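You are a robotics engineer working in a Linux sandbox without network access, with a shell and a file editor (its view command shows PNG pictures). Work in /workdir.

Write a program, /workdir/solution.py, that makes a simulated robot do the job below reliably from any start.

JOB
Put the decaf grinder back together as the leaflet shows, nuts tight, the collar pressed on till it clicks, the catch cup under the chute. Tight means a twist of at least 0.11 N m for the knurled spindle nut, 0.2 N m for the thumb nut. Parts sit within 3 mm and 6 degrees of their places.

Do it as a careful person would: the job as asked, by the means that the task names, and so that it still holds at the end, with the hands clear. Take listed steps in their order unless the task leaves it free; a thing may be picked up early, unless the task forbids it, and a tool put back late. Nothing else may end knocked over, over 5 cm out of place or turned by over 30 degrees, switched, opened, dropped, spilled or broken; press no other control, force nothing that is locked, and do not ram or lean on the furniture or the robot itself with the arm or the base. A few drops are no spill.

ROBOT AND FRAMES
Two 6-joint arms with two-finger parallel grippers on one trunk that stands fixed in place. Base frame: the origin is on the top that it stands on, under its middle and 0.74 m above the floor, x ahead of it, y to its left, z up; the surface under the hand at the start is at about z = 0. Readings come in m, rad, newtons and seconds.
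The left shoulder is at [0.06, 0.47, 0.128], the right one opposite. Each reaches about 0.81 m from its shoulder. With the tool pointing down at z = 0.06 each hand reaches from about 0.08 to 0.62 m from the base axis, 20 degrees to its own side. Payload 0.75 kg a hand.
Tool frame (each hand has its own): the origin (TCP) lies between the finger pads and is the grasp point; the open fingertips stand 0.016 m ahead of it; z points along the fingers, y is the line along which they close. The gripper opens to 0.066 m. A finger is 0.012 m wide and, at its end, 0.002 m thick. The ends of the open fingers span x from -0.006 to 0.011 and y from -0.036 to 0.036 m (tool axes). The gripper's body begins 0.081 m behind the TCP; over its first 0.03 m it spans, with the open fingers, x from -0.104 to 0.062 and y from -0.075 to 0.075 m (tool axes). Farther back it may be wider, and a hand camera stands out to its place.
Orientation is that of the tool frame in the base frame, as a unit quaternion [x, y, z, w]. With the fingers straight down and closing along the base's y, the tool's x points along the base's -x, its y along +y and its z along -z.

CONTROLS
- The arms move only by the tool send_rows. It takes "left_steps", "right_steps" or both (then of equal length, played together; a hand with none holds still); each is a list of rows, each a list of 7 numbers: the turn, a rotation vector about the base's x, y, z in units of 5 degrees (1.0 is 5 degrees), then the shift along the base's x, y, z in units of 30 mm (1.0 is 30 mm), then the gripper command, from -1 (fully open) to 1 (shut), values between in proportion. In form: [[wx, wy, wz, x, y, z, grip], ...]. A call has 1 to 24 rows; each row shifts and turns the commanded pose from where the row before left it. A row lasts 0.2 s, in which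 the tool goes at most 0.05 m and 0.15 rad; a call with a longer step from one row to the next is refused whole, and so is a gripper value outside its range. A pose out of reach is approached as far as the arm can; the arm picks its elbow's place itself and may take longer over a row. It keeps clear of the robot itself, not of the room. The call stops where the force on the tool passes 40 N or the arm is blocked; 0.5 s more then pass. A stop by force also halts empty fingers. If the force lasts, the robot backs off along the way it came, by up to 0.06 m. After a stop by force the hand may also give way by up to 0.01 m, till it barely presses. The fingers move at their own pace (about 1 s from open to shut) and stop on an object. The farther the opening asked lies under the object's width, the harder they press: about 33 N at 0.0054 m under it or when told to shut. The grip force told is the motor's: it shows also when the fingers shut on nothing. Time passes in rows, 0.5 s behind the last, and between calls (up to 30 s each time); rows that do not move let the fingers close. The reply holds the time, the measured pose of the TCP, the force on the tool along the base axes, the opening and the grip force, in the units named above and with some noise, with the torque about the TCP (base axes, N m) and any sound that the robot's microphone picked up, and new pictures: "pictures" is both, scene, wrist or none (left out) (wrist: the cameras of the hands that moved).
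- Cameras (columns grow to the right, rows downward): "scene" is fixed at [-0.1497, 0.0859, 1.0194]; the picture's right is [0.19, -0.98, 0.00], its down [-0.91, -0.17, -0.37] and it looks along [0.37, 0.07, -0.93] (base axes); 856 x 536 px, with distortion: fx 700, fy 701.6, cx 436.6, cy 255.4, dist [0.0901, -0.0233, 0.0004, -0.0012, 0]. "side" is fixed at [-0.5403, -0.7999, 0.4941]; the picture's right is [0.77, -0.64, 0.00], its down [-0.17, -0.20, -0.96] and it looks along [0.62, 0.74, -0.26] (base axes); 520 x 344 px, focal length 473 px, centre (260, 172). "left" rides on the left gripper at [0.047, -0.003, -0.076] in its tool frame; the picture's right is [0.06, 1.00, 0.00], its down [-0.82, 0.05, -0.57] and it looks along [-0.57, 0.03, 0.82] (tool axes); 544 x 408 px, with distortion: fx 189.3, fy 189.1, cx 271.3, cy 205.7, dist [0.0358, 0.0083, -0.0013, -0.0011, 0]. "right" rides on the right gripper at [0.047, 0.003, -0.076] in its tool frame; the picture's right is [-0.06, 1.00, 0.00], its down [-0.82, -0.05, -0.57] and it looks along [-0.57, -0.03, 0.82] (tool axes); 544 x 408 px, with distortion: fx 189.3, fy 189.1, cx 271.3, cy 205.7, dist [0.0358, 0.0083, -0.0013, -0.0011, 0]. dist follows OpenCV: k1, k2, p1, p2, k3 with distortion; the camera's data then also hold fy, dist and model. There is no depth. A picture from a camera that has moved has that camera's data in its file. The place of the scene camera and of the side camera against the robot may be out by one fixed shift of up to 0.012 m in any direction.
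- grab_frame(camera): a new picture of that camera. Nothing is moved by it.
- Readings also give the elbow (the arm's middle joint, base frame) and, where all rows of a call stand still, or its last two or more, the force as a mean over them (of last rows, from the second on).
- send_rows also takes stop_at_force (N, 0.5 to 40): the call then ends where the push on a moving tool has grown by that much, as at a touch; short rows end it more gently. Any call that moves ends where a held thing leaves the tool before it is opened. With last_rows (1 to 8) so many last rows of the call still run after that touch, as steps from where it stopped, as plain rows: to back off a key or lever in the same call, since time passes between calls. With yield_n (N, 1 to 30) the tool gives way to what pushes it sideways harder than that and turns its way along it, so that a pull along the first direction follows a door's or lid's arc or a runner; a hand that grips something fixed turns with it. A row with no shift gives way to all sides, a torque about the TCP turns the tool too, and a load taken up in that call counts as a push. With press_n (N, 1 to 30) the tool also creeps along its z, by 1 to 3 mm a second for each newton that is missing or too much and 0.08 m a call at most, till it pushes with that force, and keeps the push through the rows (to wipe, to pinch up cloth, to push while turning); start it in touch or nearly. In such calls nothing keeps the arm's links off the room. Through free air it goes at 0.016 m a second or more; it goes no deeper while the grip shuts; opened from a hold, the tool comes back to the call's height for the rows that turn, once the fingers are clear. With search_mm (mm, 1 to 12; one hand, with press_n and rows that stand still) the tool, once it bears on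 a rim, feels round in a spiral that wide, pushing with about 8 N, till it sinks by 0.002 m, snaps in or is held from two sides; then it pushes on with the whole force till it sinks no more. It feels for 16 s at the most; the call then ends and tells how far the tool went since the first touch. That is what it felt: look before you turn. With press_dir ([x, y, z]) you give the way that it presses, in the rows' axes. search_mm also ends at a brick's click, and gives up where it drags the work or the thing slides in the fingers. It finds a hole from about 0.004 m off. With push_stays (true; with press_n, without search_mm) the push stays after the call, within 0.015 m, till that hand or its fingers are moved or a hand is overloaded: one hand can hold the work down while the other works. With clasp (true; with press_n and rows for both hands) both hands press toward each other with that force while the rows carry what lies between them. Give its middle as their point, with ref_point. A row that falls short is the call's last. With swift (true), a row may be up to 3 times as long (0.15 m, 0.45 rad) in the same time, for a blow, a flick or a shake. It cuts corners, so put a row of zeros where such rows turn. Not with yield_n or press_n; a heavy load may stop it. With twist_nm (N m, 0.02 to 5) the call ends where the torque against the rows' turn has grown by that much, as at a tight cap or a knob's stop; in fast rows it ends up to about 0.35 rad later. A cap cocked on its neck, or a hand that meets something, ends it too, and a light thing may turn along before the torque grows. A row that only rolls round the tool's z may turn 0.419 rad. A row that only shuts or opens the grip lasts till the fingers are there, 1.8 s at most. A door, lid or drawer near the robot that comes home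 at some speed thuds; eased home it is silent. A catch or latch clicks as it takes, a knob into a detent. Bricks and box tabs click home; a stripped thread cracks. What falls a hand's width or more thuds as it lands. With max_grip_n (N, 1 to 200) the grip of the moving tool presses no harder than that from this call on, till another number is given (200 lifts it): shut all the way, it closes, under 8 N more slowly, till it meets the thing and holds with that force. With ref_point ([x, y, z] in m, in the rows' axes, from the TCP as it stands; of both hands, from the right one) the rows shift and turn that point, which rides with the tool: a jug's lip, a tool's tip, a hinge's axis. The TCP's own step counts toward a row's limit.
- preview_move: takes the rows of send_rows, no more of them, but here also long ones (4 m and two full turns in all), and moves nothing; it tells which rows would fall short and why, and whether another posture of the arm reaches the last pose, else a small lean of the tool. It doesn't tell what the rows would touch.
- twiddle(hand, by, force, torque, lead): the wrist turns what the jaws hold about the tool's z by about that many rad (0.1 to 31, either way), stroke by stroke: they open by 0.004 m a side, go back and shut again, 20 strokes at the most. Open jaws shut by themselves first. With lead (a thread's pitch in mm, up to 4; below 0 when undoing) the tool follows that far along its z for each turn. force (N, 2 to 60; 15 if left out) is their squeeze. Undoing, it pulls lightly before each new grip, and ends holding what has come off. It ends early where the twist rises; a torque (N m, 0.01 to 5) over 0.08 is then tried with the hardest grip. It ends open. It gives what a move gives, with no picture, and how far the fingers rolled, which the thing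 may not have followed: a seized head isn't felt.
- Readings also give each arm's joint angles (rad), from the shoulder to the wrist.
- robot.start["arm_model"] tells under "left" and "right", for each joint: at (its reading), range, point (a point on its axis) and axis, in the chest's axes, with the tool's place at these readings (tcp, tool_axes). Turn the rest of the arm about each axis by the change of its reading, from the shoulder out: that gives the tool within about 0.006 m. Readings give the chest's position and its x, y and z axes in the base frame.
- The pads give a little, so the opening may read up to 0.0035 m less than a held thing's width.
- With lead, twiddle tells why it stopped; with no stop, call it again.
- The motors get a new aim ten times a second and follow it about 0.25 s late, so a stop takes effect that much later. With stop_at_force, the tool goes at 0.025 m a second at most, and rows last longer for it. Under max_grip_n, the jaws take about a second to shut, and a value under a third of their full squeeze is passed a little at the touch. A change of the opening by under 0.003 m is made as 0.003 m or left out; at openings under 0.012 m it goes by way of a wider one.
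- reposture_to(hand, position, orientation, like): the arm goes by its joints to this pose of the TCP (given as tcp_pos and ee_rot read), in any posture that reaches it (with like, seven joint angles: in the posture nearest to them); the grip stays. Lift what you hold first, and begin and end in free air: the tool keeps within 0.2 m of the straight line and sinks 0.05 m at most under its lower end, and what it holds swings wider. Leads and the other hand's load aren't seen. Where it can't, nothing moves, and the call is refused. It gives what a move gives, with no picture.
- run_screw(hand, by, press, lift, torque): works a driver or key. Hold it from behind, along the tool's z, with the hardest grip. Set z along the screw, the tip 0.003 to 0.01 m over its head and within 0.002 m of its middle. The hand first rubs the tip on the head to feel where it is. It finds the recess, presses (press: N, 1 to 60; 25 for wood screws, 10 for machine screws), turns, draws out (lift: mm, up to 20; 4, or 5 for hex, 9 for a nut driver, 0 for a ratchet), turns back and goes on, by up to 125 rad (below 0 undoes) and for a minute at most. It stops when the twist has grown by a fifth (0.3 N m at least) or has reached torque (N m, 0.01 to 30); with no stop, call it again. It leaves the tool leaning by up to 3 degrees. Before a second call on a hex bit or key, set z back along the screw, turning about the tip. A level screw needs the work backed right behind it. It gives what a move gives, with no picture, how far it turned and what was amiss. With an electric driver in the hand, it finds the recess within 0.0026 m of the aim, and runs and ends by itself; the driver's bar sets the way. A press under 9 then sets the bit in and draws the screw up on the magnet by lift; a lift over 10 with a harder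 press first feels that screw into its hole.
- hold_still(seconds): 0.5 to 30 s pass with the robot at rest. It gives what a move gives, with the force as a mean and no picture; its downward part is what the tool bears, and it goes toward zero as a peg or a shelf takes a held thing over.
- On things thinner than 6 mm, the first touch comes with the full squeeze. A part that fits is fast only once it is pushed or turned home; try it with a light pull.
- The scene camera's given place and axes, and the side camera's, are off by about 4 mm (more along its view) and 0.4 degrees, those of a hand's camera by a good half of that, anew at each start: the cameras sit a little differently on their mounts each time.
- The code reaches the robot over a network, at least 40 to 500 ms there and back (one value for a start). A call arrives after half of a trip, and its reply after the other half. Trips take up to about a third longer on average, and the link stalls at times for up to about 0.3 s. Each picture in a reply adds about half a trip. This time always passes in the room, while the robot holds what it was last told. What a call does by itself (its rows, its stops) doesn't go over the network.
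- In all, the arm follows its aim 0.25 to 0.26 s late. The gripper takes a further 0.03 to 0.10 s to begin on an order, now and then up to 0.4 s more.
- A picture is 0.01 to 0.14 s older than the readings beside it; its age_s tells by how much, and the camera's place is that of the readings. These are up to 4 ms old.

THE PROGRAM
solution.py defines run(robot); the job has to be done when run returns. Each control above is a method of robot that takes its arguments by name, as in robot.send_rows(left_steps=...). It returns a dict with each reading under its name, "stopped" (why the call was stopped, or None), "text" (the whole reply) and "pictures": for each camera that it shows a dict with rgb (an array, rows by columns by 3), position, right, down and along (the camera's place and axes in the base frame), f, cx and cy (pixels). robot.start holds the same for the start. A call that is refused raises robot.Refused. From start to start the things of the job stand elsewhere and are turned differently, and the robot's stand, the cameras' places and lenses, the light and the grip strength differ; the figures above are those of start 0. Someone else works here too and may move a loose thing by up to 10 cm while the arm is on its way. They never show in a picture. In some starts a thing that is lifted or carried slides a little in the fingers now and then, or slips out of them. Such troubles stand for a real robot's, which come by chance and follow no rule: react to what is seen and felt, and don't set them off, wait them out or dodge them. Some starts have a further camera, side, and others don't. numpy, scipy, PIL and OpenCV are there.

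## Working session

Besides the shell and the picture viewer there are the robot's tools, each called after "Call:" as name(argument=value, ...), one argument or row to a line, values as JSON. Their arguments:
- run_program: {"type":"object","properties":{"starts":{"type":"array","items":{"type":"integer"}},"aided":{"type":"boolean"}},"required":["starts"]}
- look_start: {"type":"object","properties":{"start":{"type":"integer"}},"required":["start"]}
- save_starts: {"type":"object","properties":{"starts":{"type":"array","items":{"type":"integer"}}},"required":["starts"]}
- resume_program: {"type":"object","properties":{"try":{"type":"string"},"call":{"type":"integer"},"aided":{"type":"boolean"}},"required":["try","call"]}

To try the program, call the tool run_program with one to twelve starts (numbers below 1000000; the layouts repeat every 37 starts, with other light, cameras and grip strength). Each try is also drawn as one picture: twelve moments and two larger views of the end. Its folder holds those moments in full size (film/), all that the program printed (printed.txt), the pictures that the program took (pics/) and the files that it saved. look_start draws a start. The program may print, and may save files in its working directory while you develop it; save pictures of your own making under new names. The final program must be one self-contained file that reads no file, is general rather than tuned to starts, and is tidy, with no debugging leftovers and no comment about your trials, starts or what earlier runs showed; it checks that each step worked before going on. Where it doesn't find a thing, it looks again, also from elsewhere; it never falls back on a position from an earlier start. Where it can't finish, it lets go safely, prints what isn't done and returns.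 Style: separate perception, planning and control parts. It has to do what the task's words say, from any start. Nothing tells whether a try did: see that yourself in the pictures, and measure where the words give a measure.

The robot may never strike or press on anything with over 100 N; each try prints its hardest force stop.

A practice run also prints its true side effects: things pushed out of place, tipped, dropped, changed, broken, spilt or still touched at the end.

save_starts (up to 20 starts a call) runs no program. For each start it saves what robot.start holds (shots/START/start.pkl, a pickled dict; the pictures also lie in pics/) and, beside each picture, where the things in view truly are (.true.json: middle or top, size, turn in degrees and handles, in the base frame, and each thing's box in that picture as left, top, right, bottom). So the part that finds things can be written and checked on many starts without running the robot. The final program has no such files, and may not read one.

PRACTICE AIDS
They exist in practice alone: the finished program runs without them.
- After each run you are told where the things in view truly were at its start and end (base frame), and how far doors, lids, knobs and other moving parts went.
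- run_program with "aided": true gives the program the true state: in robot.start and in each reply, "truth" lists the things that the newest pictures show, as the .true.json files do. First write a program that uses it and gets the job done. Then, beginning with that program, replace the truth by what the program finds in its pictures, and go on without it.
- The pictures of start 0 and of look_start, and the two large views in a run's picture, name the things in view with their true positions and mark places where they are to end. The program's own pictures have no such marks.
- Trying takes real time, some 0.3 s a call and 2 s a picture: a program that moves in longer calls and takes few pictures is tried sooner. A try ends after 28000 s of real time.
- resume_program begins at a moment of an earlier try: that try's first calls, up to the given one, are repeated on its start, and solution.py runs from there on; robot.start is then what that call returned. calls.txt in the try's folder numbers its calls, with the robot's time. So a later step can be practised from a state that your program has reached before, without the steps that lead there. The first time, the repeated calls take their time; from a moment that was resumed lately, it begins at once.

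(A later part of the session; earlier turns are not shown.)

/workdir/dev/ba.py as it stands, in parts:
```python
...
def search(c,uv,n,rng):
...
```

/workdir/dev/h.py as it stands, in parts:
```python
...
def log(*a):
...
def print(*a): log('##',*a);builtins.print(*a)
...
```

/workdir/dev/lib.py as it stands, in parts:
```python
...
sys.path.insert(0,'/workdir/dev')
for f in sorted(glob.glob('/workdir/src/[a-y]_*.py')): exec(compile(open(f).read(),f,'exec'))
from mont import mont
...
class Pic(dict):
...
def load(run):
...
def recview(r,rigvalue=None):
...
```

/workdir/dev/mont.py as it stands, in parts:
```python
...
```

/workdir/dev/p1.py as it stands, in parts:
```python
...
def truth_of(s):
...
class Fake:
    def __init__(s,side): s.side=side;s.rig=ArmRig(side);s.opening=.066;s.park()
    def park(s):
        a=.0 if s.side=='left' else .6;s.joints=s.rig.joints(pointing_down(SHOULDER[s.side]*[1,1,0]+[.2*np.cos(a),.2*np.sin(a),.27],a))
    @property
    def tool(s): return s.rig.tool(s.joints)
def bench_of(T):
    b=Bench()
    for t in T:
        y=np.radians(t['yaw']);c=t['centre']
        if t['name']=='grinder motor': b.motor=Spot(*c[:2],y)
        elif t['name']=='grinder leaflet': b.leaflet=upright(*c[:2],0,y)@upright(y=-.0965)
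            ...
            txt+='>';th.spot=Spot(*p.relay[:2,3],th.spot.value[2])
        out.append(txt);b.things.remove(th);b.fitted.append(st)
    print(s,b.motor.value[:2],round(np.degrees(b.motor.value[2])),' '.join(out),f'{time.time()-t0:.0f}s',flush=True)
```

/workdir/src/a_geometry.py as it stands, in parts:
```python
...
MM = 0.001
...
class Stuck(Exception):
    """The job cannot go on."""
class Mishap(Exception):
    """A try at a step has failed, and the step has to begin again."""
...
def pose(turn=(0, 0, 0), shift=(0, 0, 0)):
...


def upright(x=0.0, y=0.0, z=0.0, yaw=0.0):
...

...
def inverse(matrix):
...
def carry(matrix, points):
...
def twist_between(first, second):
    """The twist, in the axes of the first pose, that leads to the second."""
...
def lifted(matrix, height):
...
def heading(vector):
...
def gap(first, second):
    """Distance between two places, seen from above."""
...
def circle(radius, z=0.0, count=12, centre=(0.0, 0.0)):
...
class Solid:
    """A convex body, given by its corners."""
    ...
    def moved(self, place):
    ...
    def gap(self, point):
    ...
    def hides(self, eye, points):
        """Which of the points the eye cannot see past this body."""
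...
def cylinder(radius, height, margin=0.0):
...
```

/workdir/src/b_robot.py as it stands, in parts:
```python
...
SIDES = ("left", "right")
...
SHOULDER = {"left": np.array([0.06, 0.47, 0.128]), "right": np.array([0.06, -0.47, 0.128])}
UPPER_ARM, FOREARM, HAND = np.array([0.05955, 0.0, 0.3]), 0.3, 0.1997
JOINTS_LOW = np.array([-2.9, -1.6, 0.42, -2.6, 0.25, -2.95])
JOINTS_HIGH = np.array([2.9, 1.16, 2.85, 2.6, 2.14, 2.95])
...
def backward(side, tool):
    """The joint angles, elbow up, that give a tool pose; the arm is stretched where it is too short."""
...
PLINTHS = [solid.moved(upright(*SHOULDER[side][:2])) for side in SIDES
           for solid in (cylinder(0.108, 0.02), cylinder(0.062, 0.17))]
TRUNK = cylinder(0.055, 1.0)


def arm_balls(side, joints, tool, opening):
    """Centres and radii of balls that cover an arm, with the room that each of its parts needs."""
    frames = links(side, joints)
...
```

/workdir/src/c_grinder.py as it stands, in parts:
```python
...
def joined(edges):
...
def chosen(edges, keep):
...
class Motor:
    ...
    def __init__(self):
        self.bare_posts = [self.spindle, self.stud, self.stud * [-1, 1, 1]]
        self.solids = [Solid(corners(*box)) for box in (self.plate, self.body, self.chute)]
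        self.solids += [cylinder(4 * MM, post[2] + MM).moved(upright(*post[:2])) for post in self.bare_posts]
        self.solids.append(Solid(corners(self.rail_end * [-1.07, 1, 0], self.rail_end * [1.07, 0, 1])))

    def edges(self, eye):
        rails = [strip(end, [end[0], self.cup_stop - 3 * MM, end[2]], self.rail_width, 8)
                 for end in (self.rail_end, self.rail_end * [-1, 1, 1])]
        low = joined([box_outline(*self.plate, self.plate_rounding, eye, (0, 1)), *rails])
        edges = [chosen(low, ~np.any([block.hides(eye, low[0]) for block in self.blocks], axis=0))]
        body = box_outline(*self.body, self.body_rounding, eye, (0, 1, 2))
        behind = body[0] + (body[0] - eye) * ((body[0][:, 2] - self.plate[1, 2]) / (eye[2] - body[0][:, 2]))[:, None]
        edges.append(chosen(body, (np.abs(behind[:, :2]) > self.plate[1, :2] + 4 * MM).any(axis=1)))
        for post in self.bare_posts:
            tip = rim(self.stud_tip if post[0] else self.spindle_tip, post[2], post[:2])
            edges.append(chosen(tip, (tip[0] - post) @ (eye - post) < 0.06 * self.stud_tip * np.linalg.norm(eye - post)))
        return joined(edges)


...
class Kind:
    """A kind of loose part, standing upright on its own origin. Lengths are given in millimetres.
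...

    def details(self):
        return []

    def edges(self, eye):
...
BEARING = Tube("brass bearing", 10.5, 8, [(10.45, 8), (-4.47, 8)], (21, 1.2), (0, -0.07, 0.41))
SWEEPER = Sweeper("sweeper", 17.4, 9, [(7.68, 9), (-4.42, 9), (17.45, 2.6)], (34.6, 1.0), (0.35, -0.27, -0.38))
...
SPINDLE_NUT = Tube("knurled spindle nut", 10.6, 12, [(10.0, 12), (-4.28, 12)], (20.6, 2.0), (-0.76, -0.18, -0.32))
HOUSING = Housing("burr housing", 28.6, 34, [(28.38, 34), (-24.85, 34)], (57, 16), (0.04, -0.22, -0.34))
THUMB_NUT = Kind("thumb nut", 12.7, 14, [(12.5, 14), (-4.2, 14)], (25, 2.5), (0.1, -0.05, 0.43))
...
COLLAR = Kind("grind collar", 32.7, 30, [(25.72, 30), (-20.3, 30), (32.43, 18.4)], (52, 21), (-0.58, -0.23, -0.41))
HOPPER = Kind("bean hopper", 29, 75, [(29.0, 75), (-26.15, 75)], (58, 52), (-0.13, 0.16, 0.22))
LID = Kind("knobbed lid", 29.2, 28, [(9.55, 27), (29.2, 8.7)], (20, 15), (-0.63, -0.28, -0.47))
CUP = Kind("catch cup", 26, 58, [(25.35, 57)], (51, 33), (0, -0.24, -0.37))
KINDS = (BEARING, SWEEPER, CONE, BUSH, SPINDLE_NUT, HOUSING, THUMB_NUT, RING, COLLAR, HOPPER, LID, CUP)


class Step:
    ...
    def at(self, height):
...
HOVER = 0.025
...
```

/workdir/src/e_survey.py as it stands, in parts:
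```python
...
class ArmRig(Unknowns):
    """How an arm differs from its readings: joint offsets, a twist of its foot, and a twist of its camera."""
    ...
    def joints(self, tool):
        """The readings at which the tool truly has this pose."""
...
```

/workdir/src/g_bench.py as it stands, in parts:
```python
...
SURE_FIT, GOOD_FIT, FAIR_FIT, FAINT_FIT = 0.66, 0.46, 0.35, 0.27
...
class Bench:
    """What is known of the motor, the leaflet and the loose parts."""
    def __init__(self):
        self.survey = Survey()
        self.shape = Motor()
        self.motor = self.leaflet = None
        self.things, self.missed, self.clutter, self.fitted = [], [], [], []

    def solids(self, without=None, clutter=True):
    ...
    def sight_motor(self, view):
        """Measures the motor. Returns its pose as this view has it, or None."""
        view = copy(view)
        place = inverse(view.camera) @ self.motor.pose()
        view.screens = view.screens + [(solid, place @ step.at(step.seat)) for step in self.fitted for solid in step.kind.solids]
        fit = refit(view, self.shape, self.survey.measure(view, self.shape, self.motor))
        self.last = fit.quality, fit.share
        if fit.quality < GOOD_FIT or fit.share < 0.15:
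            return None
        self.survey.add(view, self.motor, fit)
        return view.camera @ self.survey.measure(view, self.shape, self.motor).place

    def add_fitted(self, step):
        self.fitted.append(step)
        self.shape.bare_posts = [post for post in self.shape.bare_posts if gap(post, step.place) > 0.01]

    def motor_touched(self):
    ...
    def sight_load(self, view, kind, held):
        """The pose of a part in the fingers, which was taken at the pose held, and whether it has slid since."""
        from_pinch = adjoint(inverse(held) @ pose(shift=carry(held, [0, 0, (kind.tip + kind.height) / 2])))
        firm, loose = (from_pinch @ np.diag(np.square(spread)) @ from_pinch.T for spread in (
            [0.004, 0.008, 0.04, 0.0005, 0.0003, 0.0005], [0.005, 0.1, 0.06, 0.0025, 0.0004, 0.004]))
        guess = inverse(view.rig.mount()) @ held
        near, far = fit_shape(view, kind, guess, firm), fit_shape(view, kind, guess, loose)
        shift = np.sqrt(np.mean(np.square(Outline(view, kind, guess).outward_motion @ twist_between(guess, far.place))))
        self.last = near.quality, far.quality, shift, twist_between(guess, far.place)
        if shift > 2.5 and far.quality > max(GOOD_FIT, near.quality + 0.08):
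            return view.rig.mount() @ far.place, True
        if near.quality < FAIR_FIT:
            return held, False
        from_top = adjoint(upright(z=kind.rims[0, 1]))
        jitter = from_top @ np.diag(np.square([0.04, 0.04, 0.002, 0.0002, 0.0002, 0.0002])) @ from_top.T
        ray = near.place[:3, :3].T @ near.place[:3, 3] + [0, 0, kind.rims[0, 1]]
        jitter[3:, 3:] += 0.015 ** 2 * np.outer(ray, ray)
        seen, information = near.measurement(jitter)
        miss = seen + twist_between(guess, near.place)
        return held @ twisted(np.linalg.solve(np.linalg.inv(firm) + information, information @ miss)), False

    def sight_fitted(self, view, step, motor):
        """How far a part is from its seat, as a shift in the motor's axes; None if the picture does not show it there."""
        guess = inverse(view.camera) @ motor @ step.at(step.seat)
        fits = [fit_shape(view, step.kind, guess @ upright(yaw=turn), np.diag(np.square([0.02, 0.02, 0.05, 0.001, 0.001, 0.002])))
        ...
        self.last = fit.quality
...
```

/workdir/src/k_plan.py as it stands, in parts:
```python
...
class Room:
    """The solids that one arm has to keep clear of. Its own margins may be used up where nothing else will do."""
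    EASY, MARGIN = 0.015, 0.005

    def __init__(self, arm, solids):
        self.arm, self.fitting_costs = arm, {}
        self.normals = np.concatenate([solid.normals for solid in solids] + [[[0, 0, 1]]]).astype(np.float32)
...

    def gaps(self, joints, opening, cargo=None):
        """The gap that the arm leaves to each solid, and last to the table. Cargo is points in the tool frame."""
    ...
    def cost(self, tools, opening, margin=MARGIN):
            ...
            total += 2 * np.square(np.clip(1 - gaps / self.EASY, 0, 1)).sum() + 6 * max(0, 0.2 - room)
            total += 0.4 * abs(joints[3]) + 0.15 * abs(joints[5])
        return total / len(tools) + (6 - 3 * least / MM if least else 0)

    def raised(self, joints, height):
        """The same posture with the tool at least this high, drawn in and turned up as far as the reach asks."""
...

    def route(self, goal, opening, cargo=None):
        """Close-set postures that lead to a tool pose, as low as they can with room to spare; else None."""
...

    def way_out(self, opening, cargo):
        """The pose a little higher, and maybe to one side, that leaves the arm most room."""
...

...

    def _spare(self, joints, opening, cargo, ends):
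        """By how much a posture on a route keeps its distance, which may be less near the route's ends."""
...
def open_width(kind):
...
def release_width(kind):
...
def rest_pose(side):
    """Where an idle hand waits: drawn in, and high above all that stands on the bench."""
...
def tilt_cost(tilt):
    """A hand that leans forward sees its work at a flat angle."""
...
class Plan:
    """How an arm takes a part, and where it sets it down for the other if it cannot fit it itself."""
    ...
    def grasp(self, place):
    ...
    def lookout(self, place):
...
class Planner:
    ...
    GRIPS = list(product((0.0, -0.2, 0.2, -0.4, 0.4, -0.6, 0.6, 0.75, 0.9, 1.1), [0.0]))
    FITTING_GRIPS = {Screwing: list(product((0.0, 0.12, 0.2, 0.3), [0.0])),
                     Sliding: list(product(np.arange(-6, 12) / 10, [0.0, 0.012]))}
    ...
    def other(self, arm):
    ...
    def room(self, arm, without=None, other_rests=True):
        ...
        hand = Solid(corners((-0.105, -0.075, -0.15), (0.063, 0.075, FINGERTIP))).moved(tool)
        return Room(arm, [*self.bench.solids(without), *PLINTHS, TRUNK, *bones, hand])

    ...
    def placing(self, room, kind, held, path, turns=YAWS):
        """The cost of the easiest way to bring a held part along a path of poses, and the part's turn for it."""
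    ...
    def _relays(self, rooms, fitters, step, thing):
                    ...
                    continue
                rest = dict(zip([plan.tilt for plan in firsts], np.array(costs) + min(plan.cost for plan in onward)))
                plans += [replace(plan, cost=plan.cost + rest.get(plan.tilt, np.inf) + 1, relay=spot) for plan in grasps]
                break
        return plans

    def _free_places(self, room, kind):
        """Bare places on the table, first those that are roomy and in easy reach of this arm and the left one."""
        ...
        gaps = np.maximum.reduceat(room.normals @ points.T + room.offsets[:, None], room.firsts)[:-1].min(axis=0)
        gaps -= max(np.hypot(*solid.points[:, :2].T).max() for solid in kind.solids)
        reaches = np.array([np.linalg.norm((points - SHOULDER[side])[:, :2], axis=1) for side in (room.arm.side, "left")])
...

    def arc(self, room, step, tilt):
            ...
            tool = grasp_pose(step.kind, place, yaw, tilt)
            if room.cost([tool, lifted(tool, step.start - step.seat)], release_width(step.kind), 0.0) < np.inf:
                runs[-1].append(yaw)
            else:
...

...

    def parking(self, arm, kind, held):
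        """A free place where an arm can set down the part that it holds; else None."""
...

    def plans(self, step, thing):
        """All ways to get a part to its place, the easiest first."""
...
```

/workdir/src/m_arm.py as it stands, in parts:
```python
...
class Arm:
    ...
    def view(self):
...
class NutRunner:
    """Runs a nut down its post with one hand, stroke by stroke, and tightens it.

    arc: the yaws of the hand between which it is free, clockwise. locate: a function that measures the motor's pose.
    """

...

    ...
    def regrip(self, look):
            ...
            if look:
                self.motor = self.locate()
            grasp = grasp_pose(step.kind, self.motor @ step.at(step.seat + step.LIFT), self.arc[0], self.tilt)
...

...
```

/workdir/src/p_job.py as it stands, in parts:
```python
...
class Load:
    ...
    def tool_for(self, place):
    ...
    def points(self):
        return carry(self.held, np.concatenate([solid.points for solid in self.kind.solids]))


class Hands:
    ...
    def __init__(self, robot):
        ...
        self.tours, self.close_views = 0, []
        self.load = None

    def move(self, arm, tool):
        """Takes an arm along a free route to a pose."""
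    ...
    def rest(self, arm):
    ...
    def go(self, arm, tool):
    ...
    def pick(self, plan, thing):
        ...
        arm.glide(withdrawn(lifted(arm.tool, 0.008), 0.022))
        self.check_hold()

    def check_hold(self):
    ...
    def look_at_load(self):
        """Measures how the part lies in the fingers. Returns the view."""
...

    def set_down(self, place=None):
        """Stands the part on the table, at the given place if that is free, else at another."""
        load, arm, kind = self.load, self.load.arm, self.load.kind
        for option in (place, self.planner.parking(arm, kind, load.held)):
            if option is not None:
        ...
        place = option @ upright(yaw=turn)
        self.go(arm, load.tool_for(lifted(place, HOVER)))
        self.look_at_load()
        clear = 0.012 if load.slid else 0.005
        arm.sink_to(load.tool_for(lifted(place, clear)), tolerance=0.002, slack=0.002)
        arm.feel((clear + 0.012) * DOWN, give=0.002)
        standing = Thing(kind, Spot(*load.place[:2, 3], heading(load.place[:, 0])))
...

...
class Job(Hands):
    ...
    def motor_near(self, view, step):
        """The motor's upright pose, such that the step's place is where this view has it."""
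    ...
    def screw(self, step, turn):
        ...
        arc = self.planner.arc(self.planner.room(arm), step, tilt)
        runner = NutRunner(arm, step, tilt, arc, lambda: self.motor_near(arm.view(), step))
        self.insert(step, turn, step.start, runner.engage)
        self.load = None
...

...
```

View /workdir/dev/v/a.png

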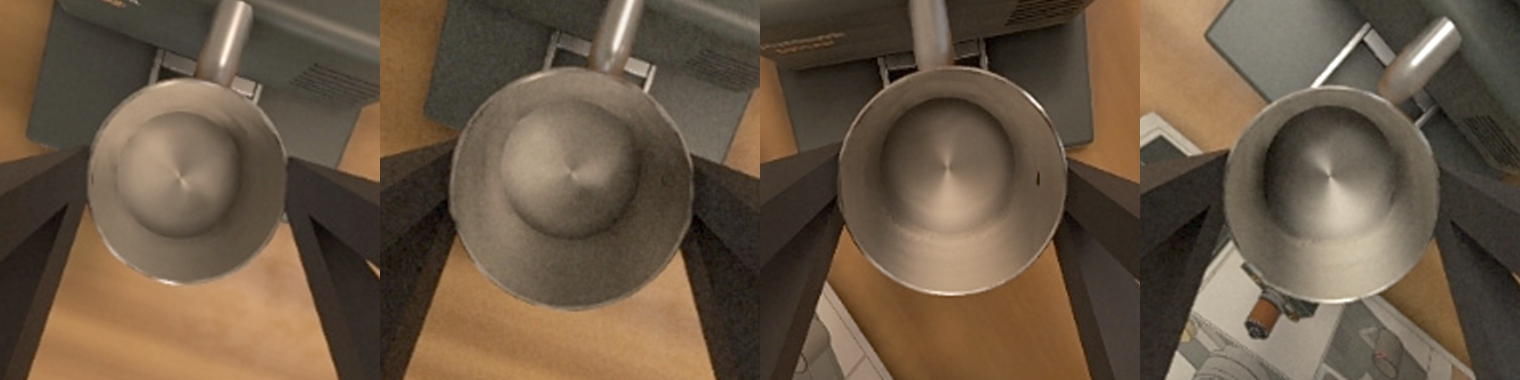

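```bash
cd /workdir/dev && export OMP_NUM_THREADS=1 OPENBLAS_NUM_THREADS=1 && cat > c3.py <<'E'
from lib import *
R=pickle.load(open('/tmp/cups.pkl','rb'));V=[]
for run,r in R[::2]:
    r['pic']=Pic(r['pic']);V.append((recview(r),r['held']))
b=Bench()
for rad,z in((25.35,57),(25.7,57.4),(26,57.4),(26.2,57.4)):
    k=Kind("c",26,58,[(rad,z)],(51,33),(0,0,0));L=[]
    for v,h in V:
        b.sight_load(v,k,h);l=b.last;L.append([l[0],l[1],l[2],*(l[3][3:]*1000)])
    L=np.array(L);print(rad,L.mean(0),L.std(0),L[:,0].min(),L[:,2].max())
E
python3 c3.py; sed -n '/== thumb nut/,/== ring/p' ../runs/031_start35/log.txt | cut -c1-130 | grep -v "load q" | tail -7;  sed -n '/== thumb nut/,/== ring/p' ../runs/031_start15/log.txt | cut -c1-130 | grep -v "load q" | tail -5
```

```text
25.35 [ 0.74  0.77  2.19 -0.16  0.78  0.69] [0.16 0.14 2.41 3.27 3.   2.99] 0.1960160732269287 11.330736807690043
25.7 [ 0.74  0.8   1.61 -0.28  0.53 -0.41] [0.16 0.1  2.23 2.73 2.78 3.15] 0.1042548194527626 13.076356896244215
26 [ 0.73  0.8   1.76 -0.3   0.3  -1.06] [0.16 0.1  2.32 2.7  2.87 3.08] 0.11425558477640152 13.697092178674017
26.2 [ 0.74  0.77  2.42  0.1   0.67 -1.74] [0.15 0.14 3.   2.94 3.06 3.08] 0.11469608545303345 13.843833190079389
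   749 stroke 5.8 twist -0.06 False 25s
   756 stroke 9.2 twist -0.03 False 31s
  767 motor q 0.85 share 0.65 moved [-0.2  0.4  0.4  0.4]
  775 motor q 0.78 share 0.71 moved [5.5 1.1 1.  0.4]
## Stopped: the fingers do not find the thumb nut on its post
## fitted 7
## calls 781 real 1439s
  624 motor q 0.68 share 0.54 moved [15.7 -0.7 -0.6  0. ]
  632 motor q 0.68 share 0.54 moved [28.6  0.2  0.2  0.2]
## Stopped: the fingers do not find the thumb nut on its post
## fitted 6
## calls 639 real 1220s
```

```bash
cd /workdir/dev && grep -h -A9 "plan left" ../runs/031_start35/log.txt | grep -E "plan|engage" | tail -4 | cut -c1-110; grep -E "plan|engage" ../runs/031_start15/log.txt | tail -2 | cut -c1-110;  cat > c4.py <<'E'
from lib import *
run=sys.argv[1];a,b=map(int,sys.argv[2:4]);h='left'
D=pickle.load(open(f'/workdir/runs/{run}/rec.pkl','rb'));rig=ArmRig(h);rig.value=D['rigs'][h];M=inverse(upright(*D['spot'][:2],yaw=D['spot'][2]))
for n,k,kw,r in D['trace']:
    if a<=n<=b and k=='send_rows':
        q=backward(h,pose(Rotation.from_quat(r[h+'_ee_rot']).as_rotvec(),r[h+'_tcp_pos']));T=M@rig.tool(q);g=r.get('lag',{}).get('goal')
        print(n,(T[:3,3]*1000).round(),'q',q,'goal',None if g is None else ((M@rig.tool(g))[:3,3]*1000).round(),r[h+'_opening'],(r['stopped'] or '')[:20])
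E
python3 c4.py 031_start35 756 770; python3 c4.py 031_start15 622 632
```

```text
  406 plan left cost 0.2 yaw 6.44 tilt 0.0 lift 0.0 None at [ 277.38  319.96 3002.13] [[0.281, 0.317, 0.017]]
  543 plan left cost 1.2 yaw -1.31 tilt 0.0 lift 0.0 None at [215.68  13.18 782.55] [[0.52, -0.217, 0.007], [0
   572 engage True turned 4.9 arc [ 2.  -3.4] 36s
  669 plan left cost 10.9 yaw -1.31 tilt 0.12 lift 0.0 None at [ 217.2    11.94 1311.91] [[0.219, 0.009, 0.007
  455 plan left cost 11.2 yaw -1.57 tilt 0.12 lift 0.0 None at [ 99.56 117.84  -0.  ] [[0.103, 0.116, 0.007], 
   488 engage True turned 1.7 arc [ 0.43 -2.37] 20s
756 [ 64.  28. 128.] q [ 0.86  0.86  0.54  0.1   1.7  -1.65] goal [ 65.  28. 128.] 0.024 
757 [ 66.  29. 126.] q [ 0.86  0.86  0.54  0.11  1.7  -1.66] goal None 0.0351 
758 [ 63.  28. 126.] q [ 0.95  0.78  0.7  -0.13  1.58  1.18] goal None 0.0351 
759 [ 63.  28. 126.] q [ 0.95  0.89  0.48 -0.14  1.76  1.78] goal [ 64.  29. 126.] 0.0351 
760 [ 65.  30. 133.] q [ 0.95  0.92  0.41 -0.14  1.79  1.77] goal [ 64.  30. 130.] 0.0351 
761 [ 60.  27. 119.] q [ 0.95  0.92  0.45 -0.14  1.79  1.77] goal [ 64.  30. 131.] 0.0357 
762 [ 63.  29. 130.] q [ 0.95  0.94  0.39 -0.14  1.81  1.78] goal [ 64.  30. 130.] 0.0351 
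763 [ 62.  27. 124.] q [ 0.95  0.94  0.4  -0.14  1.82  1.77] goal [ 64.  30. 130.] 0.0351 
764 [ 65.  29. 117.] q [ 0.95  0.98  0.35 -0.14  1.83  1.77] goal [ 64.  30. 130.] 0.0351 
765 [ 65.  29. 118.] q [ 0.95  0.98  0.35 -0.14  1.83  1.77] goal None 0.0351 
766 [ 64.  28. 120.] q [ 0.95  0.97  0.36 -0.14  1.83  1.77] goal [ 65.  29. 118.] 0.0351 
768 [ 64.  31. 120.] q [ 0.95  1.04  0.22 -0.15  1.9   1.76] goal [ 64.  30. 130.] 0.0351 
769 [ 64.  30. 149.] q [ 0.95  0.98  0.23 -0.14  1.9   1.77] goal [ 64.  30. 130.] 0.0351 
770 [ 64.  31. 141.] q [ 0.94  0.99  0.24 -0.15  1.89  1.76] goal [ 64.  30. 136.] 0.0351 
622 [-66.  33. 124.] q [ 1.03  1.05  0.2  -0.16  1.93  1.35] goal None 0.035 
623 [-66.  32. 123.] q [ 1.03  1.04  0.22 -0.16  1.91  1.36] goal [-66.  33. 124.] 0.035 
625 [-66.  32. 123.] q [ 1.03  1.04  0.24 -0.16  1.91  1.36] goal [-66.  30. 130.] 0.035 
626 [-66.  32. 123.] q [ 1.03  1.04  0.23 -0.15  1.91  1.36] goal [-66.  30. 130.] 0.0353 
627 [-66.  32. 123.] q [ 1.03  1.06  0.2  -0.16  1.92  1.35] goal [-66.  30. 130.] 0.035 
628 [-66.  31. 123.] q [ 1.03  1.02  0.26 -0.16  1.89  1.36] goal [-66.  30. 130.] 0.035 
629 [-66.  30. 123.] q [ 1.03  1.04  0.22 -0.16  1.91  1.35] goal [-66.  30. 130.] 0.035 
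630 [-66.  31. 123.] q [ 1.03  1.02  0.27 -0.16  1.88  1.36] goal None 0.035 
631 [-66.  30. 123.] q [ 1.03  1.01  0.28 -0.16  1.88  1.36] goal [-66.  31. 123.] 0.0353 
```

```bash
cd /workdir/runs && python3 - <<'E'
import glob,re,collections,numpy as np
np.set_printoptions(precision=1,suppress=True)
S=collections.defaultdict(list);SL=[]
for f in sorted(glob.glob('03[01]_start*/log.txt')):
    k=None
    for l in open(f):
        if l.startswith('== '): k=l[3:].split(' call')[0]
        m=re.search(r' fitted (None|\[.*?\]) q ([\d.]+)',l)
        if m: S[k].append([float(m[2])]+([np.nan]*3 if m[1]=='None' else [float(x) for x in m[1][1:-1].split()]))
        m=re.search(r'load q ([\d.]+) ([\d.]+) px ([\d.]+) \[(.*?)\].*?(SLID)? ?(TRUE.*tilt (\d+))?',l)
        if m and float(m[2])>float(m[1])+.1 and k!='catch cup': t=re.search(r'tilt (\d+)',l);SL.append((k.split()[-1],m[1],m[2],m[3],' '.join(m[4].split()),t and t[1],'SLID' in l))
for k,v in S.items():
    v=np.array(v);print(k,len(v),'q min/med %.2f %.2f'%(v[:,0].min(),np.median(v[:,0])),'max|off|',np.nanmax(np.abs(v[:,1:]),0))
for s in SL: print(*s)
E
```

```text
brass bearing 20 q min/med 0.61 0.72 max|off| [2.1 2.5 6.2]
sweeper 18 q min/med 0.57 0.64 max|off| [1.5 1.6 2.9]
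cone burr 18 q min/med 0.28 0.42 max|off| [2.7 2.6 3.9]
red bush 17 q min/med 0.53 0.71 max|off| [1.1 0.7 3.1]
knurled spindle nut 17 q min/med 0.43 0.60 max|off| [0.8 0.8 4.4]
burr housing 17 q min/med 0.65 0.73 max|off| [0.8 0.9 0.9]
thumb nut 30 q min/med 0.68 0.92 max|off| [2.8 1.6 5.3]
ring burr 14 q min/med 0.57 0.70 max|off| [1.8 1.1 1.5]
grind collar 14 q min/med 0.44 0.64 max|off| [0.9 0.9 1.1]
bean hopper 14 q min/med 0.72 0.85 max|off| [0.6 0.8 0.8]
knobbed lid 13 q min/med 0.64 0.73 max|off| [1.8 1.3 2.4]
catch cup 11 q min/med 0.64 0.75 max|off| [1.1 2.5 2.2]
nut 0.53 0.66 0.3 13. -2. 1. -0. 0. -0. None False
hopper 0.18 0.73 11.3 -0. -5. -1. -0. 0. -11. 0 True
nut 0.58 0.69 1.3 48. -31. 1. -0. -0. -1. None False
nut 0.63 0.79 0.8 10. 8. 1. 0. -1. -0. None False
nut 0.67 0.80 0.9 9. 2. -0. 0. -1. -1. None False
nut 0.66 0.78 0.4 27. -0. 0. -0. 0. 0. None False
nut 0.59 0.70 0.4 31. -0. 0. 0. 0. -0. None False
nut 0.41 0.54 1.5 54. 54. -0. 1. -1. -3. None False
nut 0.57 0.81 0.7 25. -11. -2. -0. 0. 0. None False
nut 0.63 0.77 0.9 -8. 1. -0. 0. -0. -1. None False
nut 0.69 0.81 0.9 -12. 2. -0. -0. -1. -0. None False
nut 0.73 0.88 0.4 26. 4. 1. 0. 0. 0. None False
hopper 0.41 0.66 3.5 40. 54. 24. -3. 2. -0. 3 True
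hopper 0.49 0.78 3.5 38. 54. 25. -3. 2. -0. 1 True
bearing 0.65 0.78 0.8 15. -54. -0. 0. -0. -0. None False
bearing 0.42 0.95 1.7 -67. 237. -1. -1. -0. -2. None False
bearing 0.60 0.84 0.6 -7. -1. -29. 0. -0. -2. None False
bush 0.27 0.95 2.5 171. 298. -0. -1. 0. -1. 20 False
bush 0.30 0.94 2.4 173. 302. -0. -1. 1. -1. 20 False
bush 0.33 0.84 2.1 153. 265. -0. -1. 1. -1. 17 False
nut 0.73 0.90 0.6 -20. -35. 0. 0. 0. -0. None False
hopper 0.17 0.87 13.3 11. 27. -19. -2. 1. -17. 2 True
hopper 0.12 0.83 13.3 8. 28. -29. -2. 0. -17. 0 True
bearing 0.28 1.00 3.6 -142. 528. -0. -3. -1. -0. 32 True
bearing 0.27 0.38 3.5 21. -76. 0. -3. -1. 2. 0 False
bearing 0.67 0.79 1.2 7. 31. 0. 1. -0. 1. None False
bearing 0.80 0.92 1.2 7. 33. 0. 1. -0. 1. None False
bearing 0.67 0.79 0.5 -48. -28. 0. -0. 0. 1. None False
bush 0.59 0.70 0.5 32. 32. 0. -0. 1. 0. None False
bearing 0.70 0.84 0.8 -20. -20. -0. -0. 0. 2. None False
bearing 0.73 0.84 0.8 -41. -42. 0. 0. -0. 1. None False
bush 0.73 0.84 0.9 10. 12. -0. 1. -1. -2. None False
bush 0.70 0.80 1.2 54. 55. -0. 1. -1. -2. None False
nut 0.58 0.68 1.6 -21. 19. 1. -2. -2. -1. None False
bush 0.62 0.81 1.5 -86. 113. -22. 0. 0. -1. None False
bush 0.35 1.00 3.3 -214. 221. -7. -1. -1. 0. 18 True
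bearing 0.76 0.92 0.7 -52. -58. -17. 0. -0. -0. None False
bearing 0.51 0.87 1.1 99. 105. 14. -1. 1. 0. None False
nut 0.59 0.80 0.2 2. 17. -0. -0. 0. -0. None False
nut 0.68 0.86 0.2 14. -24. 4. 0. 0. 0. None False
nut 0.66 0.78 1.0 -52. 90. -1. -1. -0. 0. None False
nut 0.69 0.81 0.9 -14. 17. -21. 1. 1. 1. None False
nut 0.78 0.90 0.2 15. -24. 8. 0. 0. 0. None False
bearing 0.72 0.86 0.9 -38. -67. 0. -0. -0. 1. None False
bearing 0.75 0.91 0.9 -28. -51. 1. -1. 0. 1. None False
nut 0.57 0.71 0.5 11. 34. -0. -0. 0. -0. None False
bearing 0.70 0.81 0.5 1. 19. 0. -2. -0. 2. None False
bearing 0.51 1.00 3.7 2. 416. 1. -1. -0. 0. 24 True
bearing 0.38 0.80 3.7 3. 410. 1. -1. -0. 0. 1 True
bearing 0.24 0.97 2.2 -87. 356. 1. -2. -1. -0. 21 False
bearing 0.43 0.97 1.7 -69. 272. -0. -2. -0. -1. None False
burr 0.26 0.94 8.1 127. 212. 2. 0. -0. 0. 14 True
burr 0.33 1.00 8.3 140. 237. 1. 0. -0. -0. 2 True
nut 0.66 0.84 0.6 -40. 19. 5. -0. -0. -1. None False
nut 0.44 0.59 1.3 85. -83. 4. 0. 1. 2. None False
nut 0.69 0.84 0.9 -23. 21. 0. 1. 1. -1. None False
nut 0.62 0.75 1.0 -9. 8. 0. 1. 1. -1. None False
```

```bash
cd /workdir && cp -r src /tmp/src_bak3 && cat > /tmp/ed.py <<'E'
def sub(f,a,b):
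    p='/workdir/src/'+f+'.py';s=open(p).read();assert s.count(a)==1,(f,s.count(a),a[:60]);open(p,'w').write(s.replace(a,b))
E
cat > /tmp/e1.py <<'E'
from ed import sub
sub('b_robot','JOINTS_LOW = np.array([-2.9, -1.6, 0.42,','JOINTS_LOW = np.array([-2.9, -1.6, 0.5,')
sub('b_robot','''TRUNK = cylinder(0.055, 1.0)
''','''TRUNK = cylinder(0.055, 1.0)
# The robot refuses moves that come this near to its own plinths.
KEEP_OUT = [solid.moved(upright(*SHOULDER[side][:2])) for side in SIDES
            for solid in (Solid(np.r_[circle(0.122, 0.0, 24), circle(0.116, 0.079, 24)]), cylinder(0.062, 0.17))]
''')
sub('k_plan','*PLINTHS, TRUNK, *bones','*KEEP_OUT, TRUNK, *bones')
sub('k_plan','''    EASY, MARGIN = 0.015, 0.005
''','''    EASY, MARGIN = 0.015, 0.005
    # Elbow angles: a straighter arm sags and sticks too much to feel with, or to go round a nut.
    SUPPLE, STRETCHED = 1.0, 0.72
''')
sub('k_plan','''            total += 0.4 * abs(joints[3]) + 0.15 * abs(joints[5])
''','''            total += 0.4 * abs(joints[3]) + 0.15 * abs(joints[5]) + 10 * max(0, self.SUPPLE - joints[2])
''')
a=open('/workdir/src/k_plan.py').read();old=a[a.index('    def route(self'):a.index('    def way_out')]
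sub('k_plan',old,'''    def _leg(self, start, end, opening, cargo):
        """The lowest course between two postures that has room to spare, or else the roomiest; and that room."""
        ends = [(self.arm.rig.tool(joints)[:3, 3], self.gaps(joints, opening, cargo) - 2 * MM) for joints in (start, end)]
        options = []
        for height in np.arange(0.06, 0.4, 0.03):
            stops = [start, self.raised(start, height), self.raised(end, height), end]
            course = np.concatenate([np.linspace(a, b, 2 + int(np.abs((b - a) * [1, 1, 1, .5, .5, .3]).max() / 0.04))[1:]
                                     for a, b in zip(stops, stops[1:])])
            options.append((course, min(self._spare(joints, opening, cargo, ends) for joints in course)))
            if options[-1][1] >= 0:
                break
        return max(options, key=lambda option: option[1])

    def route(self, goal, opening, cargo=None):
        """Close-set postures that lead to a tool pose, if need be by way of a drawn-in one; else None."""
        start, end = self.arm.joints, self.arm.rig.joints(goal)
        best, best_spare = self._leg(start, end, opening, cargo)
        for share, wrist in product((0.5, 0.0, 1.0), (end, start)):
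            if best_spare > -0.004:
                break
            via = backward(self.arm.side, rest_pose(self.arm.side))
            via[0], via[5] = start[0] + share * (end[0] - start[0]), wrist[5]
            courses, spares = zip(self._leg(start, via, opening, cargo), self._leg(via, end, opening, cargo))
            spare = min(*spares, self.gaps(via, opening, cargo).min() - 0.022)
            if spare > best_spare:
                best, best_spare = np.concatenate(courses), spare
        return best if best_spare > -0.012 else None

''')
sub('k_plan','''                rest = dict(zip([plan.tilt for plan in firsts], np.array(costs) + min(plan.cost for plan in onward)))
                plans += [replace(plan, cost=plan.cost + rest.get(plan.tilt, np.inf) + 1, relay=spot) for plan in grasps]
                break
''','''                rest = dict(zip([plan.tilt for plan in firsts], np.array(costs) + min(plan.cost for plan in onward)))
                plans += [replace(plan, cost=plan.cost + rest.get(plan.tilt, np.inf) + 1, relay=spot) for plan in grasps]
                if min(rest.values()) < min(cost for fitter in fitters for cost in fitter.fitting_costs.values()) + 3:
                    break
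''')
sub('k_plan','''            if room.cost([tool, lifted(tool, step.start - step.seat)], release_width(step.kind), 0.0) < np.inf:
''','''            free = room.cost([tool, lifted(tool, step.start - step.seat)], release_width(step.kind), 0.0) < np.inf
            if free and room.arm.rig.joints(tool)[2] > room.STRETCHED:
''')
sub('k_plan','(0.0, 0.12, 0.2, 0.3)','(0.0, 0.12, 0.2, 0.3, 0.4)')
a=open('/workdir/src/k_plan.py').read();old=a[a.index('    def parking('):a.index('    def plans(')]
sub('k_plan',old,'''    def parking(self, arm, kind, held, wished=None):
        """The pose on the table, as wished or else at a free place, to which an arm can bring its part; else None."""
        room, options = self.room(arm), []
        cargo = carry(held, kind.corners)
        for place in ([] if wished is None else [wished]) + self._free_places(room, kind)[:20]:
            cost, turn = self.placing(room, kind, held, [lifted(place, HOVER), lifted(place, 4 * MM)])
            end = place @ upright(yaw=turn)
            if cost < np.inf and room.route(lifted(end, HOVER) @ inverse(held), kind.width, cargo) is not None:
                options.append((cost, end))
                if place is wished or cost < 4:
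                    return end
        return min(options, key=lambda option: option[0], default=(np.inf, None))[1]

''')
sub('k_plan','''gaps -= max(np.hypot(*solid.points[:, :2].T).max() for solid in kind.solids)''','''gaps -= np.hypot(*kind.corners[:, :2].T).max()''')
sub('c_grinder','''    def details(self):
        return []
''','''    @property
    def corners(self):
        return np.concatenate([solid.points for solid in self.solids])

    def details(self):
        return []
''')
sub('c_grinder','[(25.35, 57)]','[(25.75, 57.4)]')
# motor landmarks
sub('c_grinder','''        self.bare_posts = [self.spindle, self.stud, self.stud * [-1, 1, 1]]
''','''        self.bare_posts = [self.spindle, self.stud, self.stud * [-1, 1, 1]]
        self.fitted, self.covers = [], {}
''')
sub('c_grinder','''    def edges(self, eye):
        rails =''','''    def cover(self, step, height):
        """Notes that a step's part stands on the motor, with its foot at a height."""
        self.bare_posts = [post for post in self.bare_posts
                           if gap(post, step.place) > 0.01 or post[2] > height + step.kind.height + 0.01]
        self.covers[step] = [solid.moved(step.at(height)) for solid in step.kind.solids]

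    def edges(self, eye):
        """The motor's own edges and those of the parts that sit firmly on it, as far as no part hides them."""
        edges = {None: self._own_edges(eye)}
        for step in self.fitted:
            if step.kind in FIRM_KINDS:
                foot = step.at(step.seat)[:3, 3]
                points, tangents = step.kind.edges(eye - foot)
                edges[step] = points + foot, tangents
        for owner, (step, solids) in product(list(edges), self.covers.items()):
            for solid in solids if step is not owner else []:
                edges[owner] = chosen(edges[owner], ~solid.hides(eye, edges[owner][0]))
        return joined(edges.values())

    def _own_edges(self, eye):
        rails =''')
sub('c_grinder','''HOPPER, LID, CUP)
''','''HOPPER, LID, CUP)
FIRM_KINDS = (SPINDLE_NUT, HOUSING, THUMB_NUT, COLLAR, HOPPER)
''')
sub('g_bench','''self.things, self.missed, self.clutter, self.fitted = [], [], [], []
''','''self.things, self.missed, self.clutter = [], [], []
        self.fitted = self.shape.fitted
''')
sub('g_bench','''        view = copy(view)
        place = inverse(view.camera) @ self.motor.pose()
        view.screens = view.screens + [(solid, place @ step.at(step.seat)) for step in self.fitted for solid in step.kind.solids]
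''','')
sub('g_bench','''        self.shape.bare_posts = [post for post in self.shape.bare_posts if gap(post, step.place) > 0.01]
''','''        self.shape.cover(step, step.seat)
''')
sub('g_bench','''        if shift > 2.5 and far.quality > max(GOOD_FIT, near.quality + 0.08):
''','''        pivot = np.hypot(*twist_between(guess, far.place)[:2])
        gain = far.quality - near.quality
        if far.quality > GOOD_FIT and (shift > 2.5 and gain > 0.08 or pivot > 0.12 and gain > 0.25):
''')
a=open('/workdir/src/g_bench.py').read();old=a[a.index('\n    def sight_fitted('):]
sub('g_bench',old,'')
sub('p_job','''        return carry(self.held, np.concatenate([solid.points for solid in self.kind.solids]))''','''        return carry(self.held, self.kind.corners)''')
a=open('/workdir/src/p_job.py').read();old=a[a.index('        for option in (place, self.planner.parking'):a.index('        self.go(arm, load.tool_for(lifted(place, HOVER)))')]
sub('p_job',old,'''        place = self.planner.parking(arm, kind, load.held, wished)
        if place is None:
            raise Stuck(f"there is no place to set the {kind.name} down")
''')
sub('p_job','''    def set_down(self, place=None):
        """Stands the part on the table, at the given place if that is free, else at another."""
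        load, arm, kind = self.load, self.load.arm, self.load.kind
''','''    def set_down(self, wished=None):
        """Stands the part on the table, at the wished place if that is free, else at another."""
        load, arm, kind = self.load, self.load.arm, self.load.kind
        self.rest(self.planner.other(arm))
''')
sub('p_job','''        self.check_hold()
        return load.place[2, 3] < goal''','''        self.look_at_load()
        if load.slid and (load.place[2, 2] < np.cos(0.1) or load.place[2, 3] > goal + 0.003):
            raise Mishap(f"the {step.kind.name} has slid in the fingers")
        return load.place[2, 3] < goal''')
sub('p_job','''        self.load = None
        runner.run()
''','''        self.load = None
        runner.run()
''')
sub('p_job','''        runner = NutRunner(arm, step, tilt, arc, lambda: self.motor_near(arm.view(), step))
''','''
        def locate(height):
            self.bench.shape.cover(step, height)
            return self.motor_near(arm.view(), step)

        runner = NutRunner(arm, step, tilt, arc, locate)
''')
sub('m_arm','self.motor = self.locate()','self.motor = self.locate(max(step.seat, step.start - step.PITCH * self.turned / (2 * np.pi)))')
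sub('m_arm','''between which it is free, clockwise. locate: a function that measures the motor's pose.''','''between which it is free, clockwise.
    locate: a function that measures the motor's pose, given the height of the nut.''')
E
cd /tmp && python3 e1.py && cd /workdir/dev && sed -i 's/b.things.remove(th);b.fitted.append(st)/b.things.remove(th);b.add_fitted(st)/' p1.py && export OMP_NUM_THREADS=1 OPENBLAS_NUM_THREADS=1 && (timeout 560 python3 p1.py 7 10 12 13 15 16 17 > /tmp/pa.txt & timeout 560 python3 p1.py 27 35 36 11 14 18 19 20 > /tmp/pb.txt; wait; cat /tmp/pa.txt /tmp/pb.txt)
```

```text
7 [0.41 0.12] 89 l1 l1 l1 l1 l1 l0 l2 l5 r3t4>l1 l2t4 r2>l1 r2t2>l1t2 r24>l24t5^ 137s
10 [0.39 0.15] 95 l2 l2t2 l1 l2 l1 l0 l1 l5t-6>l1 l1t2 r1>l0 r10t8>l0 l0 r7>l6t-3^ 139s
12 [0.33 0.28] 97 l1 l18 l1 l2t2 l5t2>l1 l0 l1 l5t-4>l1 l1 l0 l2t-4 l0 l3t-6 19s
13 [0.36 0.07] -92 l2t2 l1t2 l2t2 l2t2 l4 l1t2 l1 l14t4 r4t-2>l2t-2 r3t-2>l2t-2 l2t4 r3>l2t-4 l1t-3 31s
15 [0.39 0.07] 109 l2t2 l1t2 l2 l2 l2 l1t2 l13t3 r5t-2>l3 l1t2 l1t2 l4t-6 l2t2 r5>l4t-5 32s
16 [0.2  0.06] -88 l1 l1 l1 l1 l1 l1 l1 l8t2>l1 l3t4 l2t2 r18t11>l2t4 r4t2>l2t2 r23>l22t10^ 131s
17 [0.36 0.18] 85 l2 l2t-2 l1 l4t-4 l2 l0 r5t2>l1 r3>l1 r2>l1 r1>l0 l1t2 l0 l3t-3 25s
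27 [0.37 0.18] 82 l2t2 l2t-2 l1 l2t2 l1 l0 r3>l1 l1 r2>l1 r3t-4>l0 r8t8>l0 l0 l7t-3^ 77s
35 [0.39 0.1 ] -93 l2t2 l2t2 l2t2 l3t-2 l3 l1t2 r3>l1 r23t8>l13t3 l3t4 r2>l1t2 r2>l1t2 l2t-4 l1t-3 37s
36 [0.39 0.1 ] 85 l1 l1 l1 l1 ? l0 l5t2>l2 r3>l1 l1 l2t4 r2t2>l1t2 r2>l1t2 r27t-6>l24t5^ 111s
11 [0.32 0.21] 161 l3t-2 l1 l2 l1 l1 l0 l1 l9t4>l1 l1 l3t-6 l1t-2 r2t2>l0 l2t-4 23s
14 [0.38 0.15] -91 l1 l1 l1 l1 l1 l0 l1 l2 r2>l1 l2t2 l4t-6 l2t-4 l3t-4 20s
18 [0.32 0.12] -93 l1 l31t8 l1 l1 l1 l0 r3>l1 r3>l1 r3t-4>l1 l2t-2 l1t2 r2>l1 r3t-6 22s
19 [0.34 0.21] -87 l2t-2 l1 l1 l1 l1 l0 r3>l1 r4>l1 l1 l2t-4 l2t-4 l0 r6t-6>l2t-3 34s
20 [0.38 0.18] -94 l1 l1 l2t2 l1 l1 l0 l1 r3>l1 l5t-6 r1>l0 l1t2 l1 l3t-6 20s
```

```bash
cd /workdir/dev && export OMP_NUM_THREADS=1 OPENBLAS_NUM_THREADS=1 && cat > c5.py <<'E'
from p1 import *
H=copy(SWEEPER);H.width,H.tip=.017,.0036
for s in range(37):
    b=bench_of(truth_of(s));arms={h:Fake(h) for h in SIDES};P=Planner(b,arms)
    th=[t for t in b.things if t.kind is SWEEPER]
    if not th: continue
    th=th[0];b.things=[t for t in b.things if t.kind is not BEARING];place=th.spot.pose();out=[]
    for k,off in((SWEEPER,0),(H,np.pi/4)):
        best=(99,0,'')
        for h in SIDES:
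            room=P.room(arms[h],th)
            for y,(t,l) in product(heading(place[:,0])+off+np.arange(4)*np.pi/2,P.GRIPS):
                p=Plan(0,arms[h],k,y,t,l);best=min(best,(round(float(tilt_cost(t)+room.cost([p.grasp(place),p.lookout(place)],open_width(k))),1),t,h[0]))
        out.append(best)
    if out[0][0]>3: print(s,place[:2,3],out)
E
python3 c5.py
```

```text
12 [0.19 0.41] [(17.9, 0.0, 'l'), (28.7, 0.9, 'l')]
18 [0.15 0.37] [(27.6, 0.75, 'l'), (1.4, -0.4, 'l')]
25 [0.19 0.47] [(99, 0, ''), (15.1, -0.6, 'l')]
```

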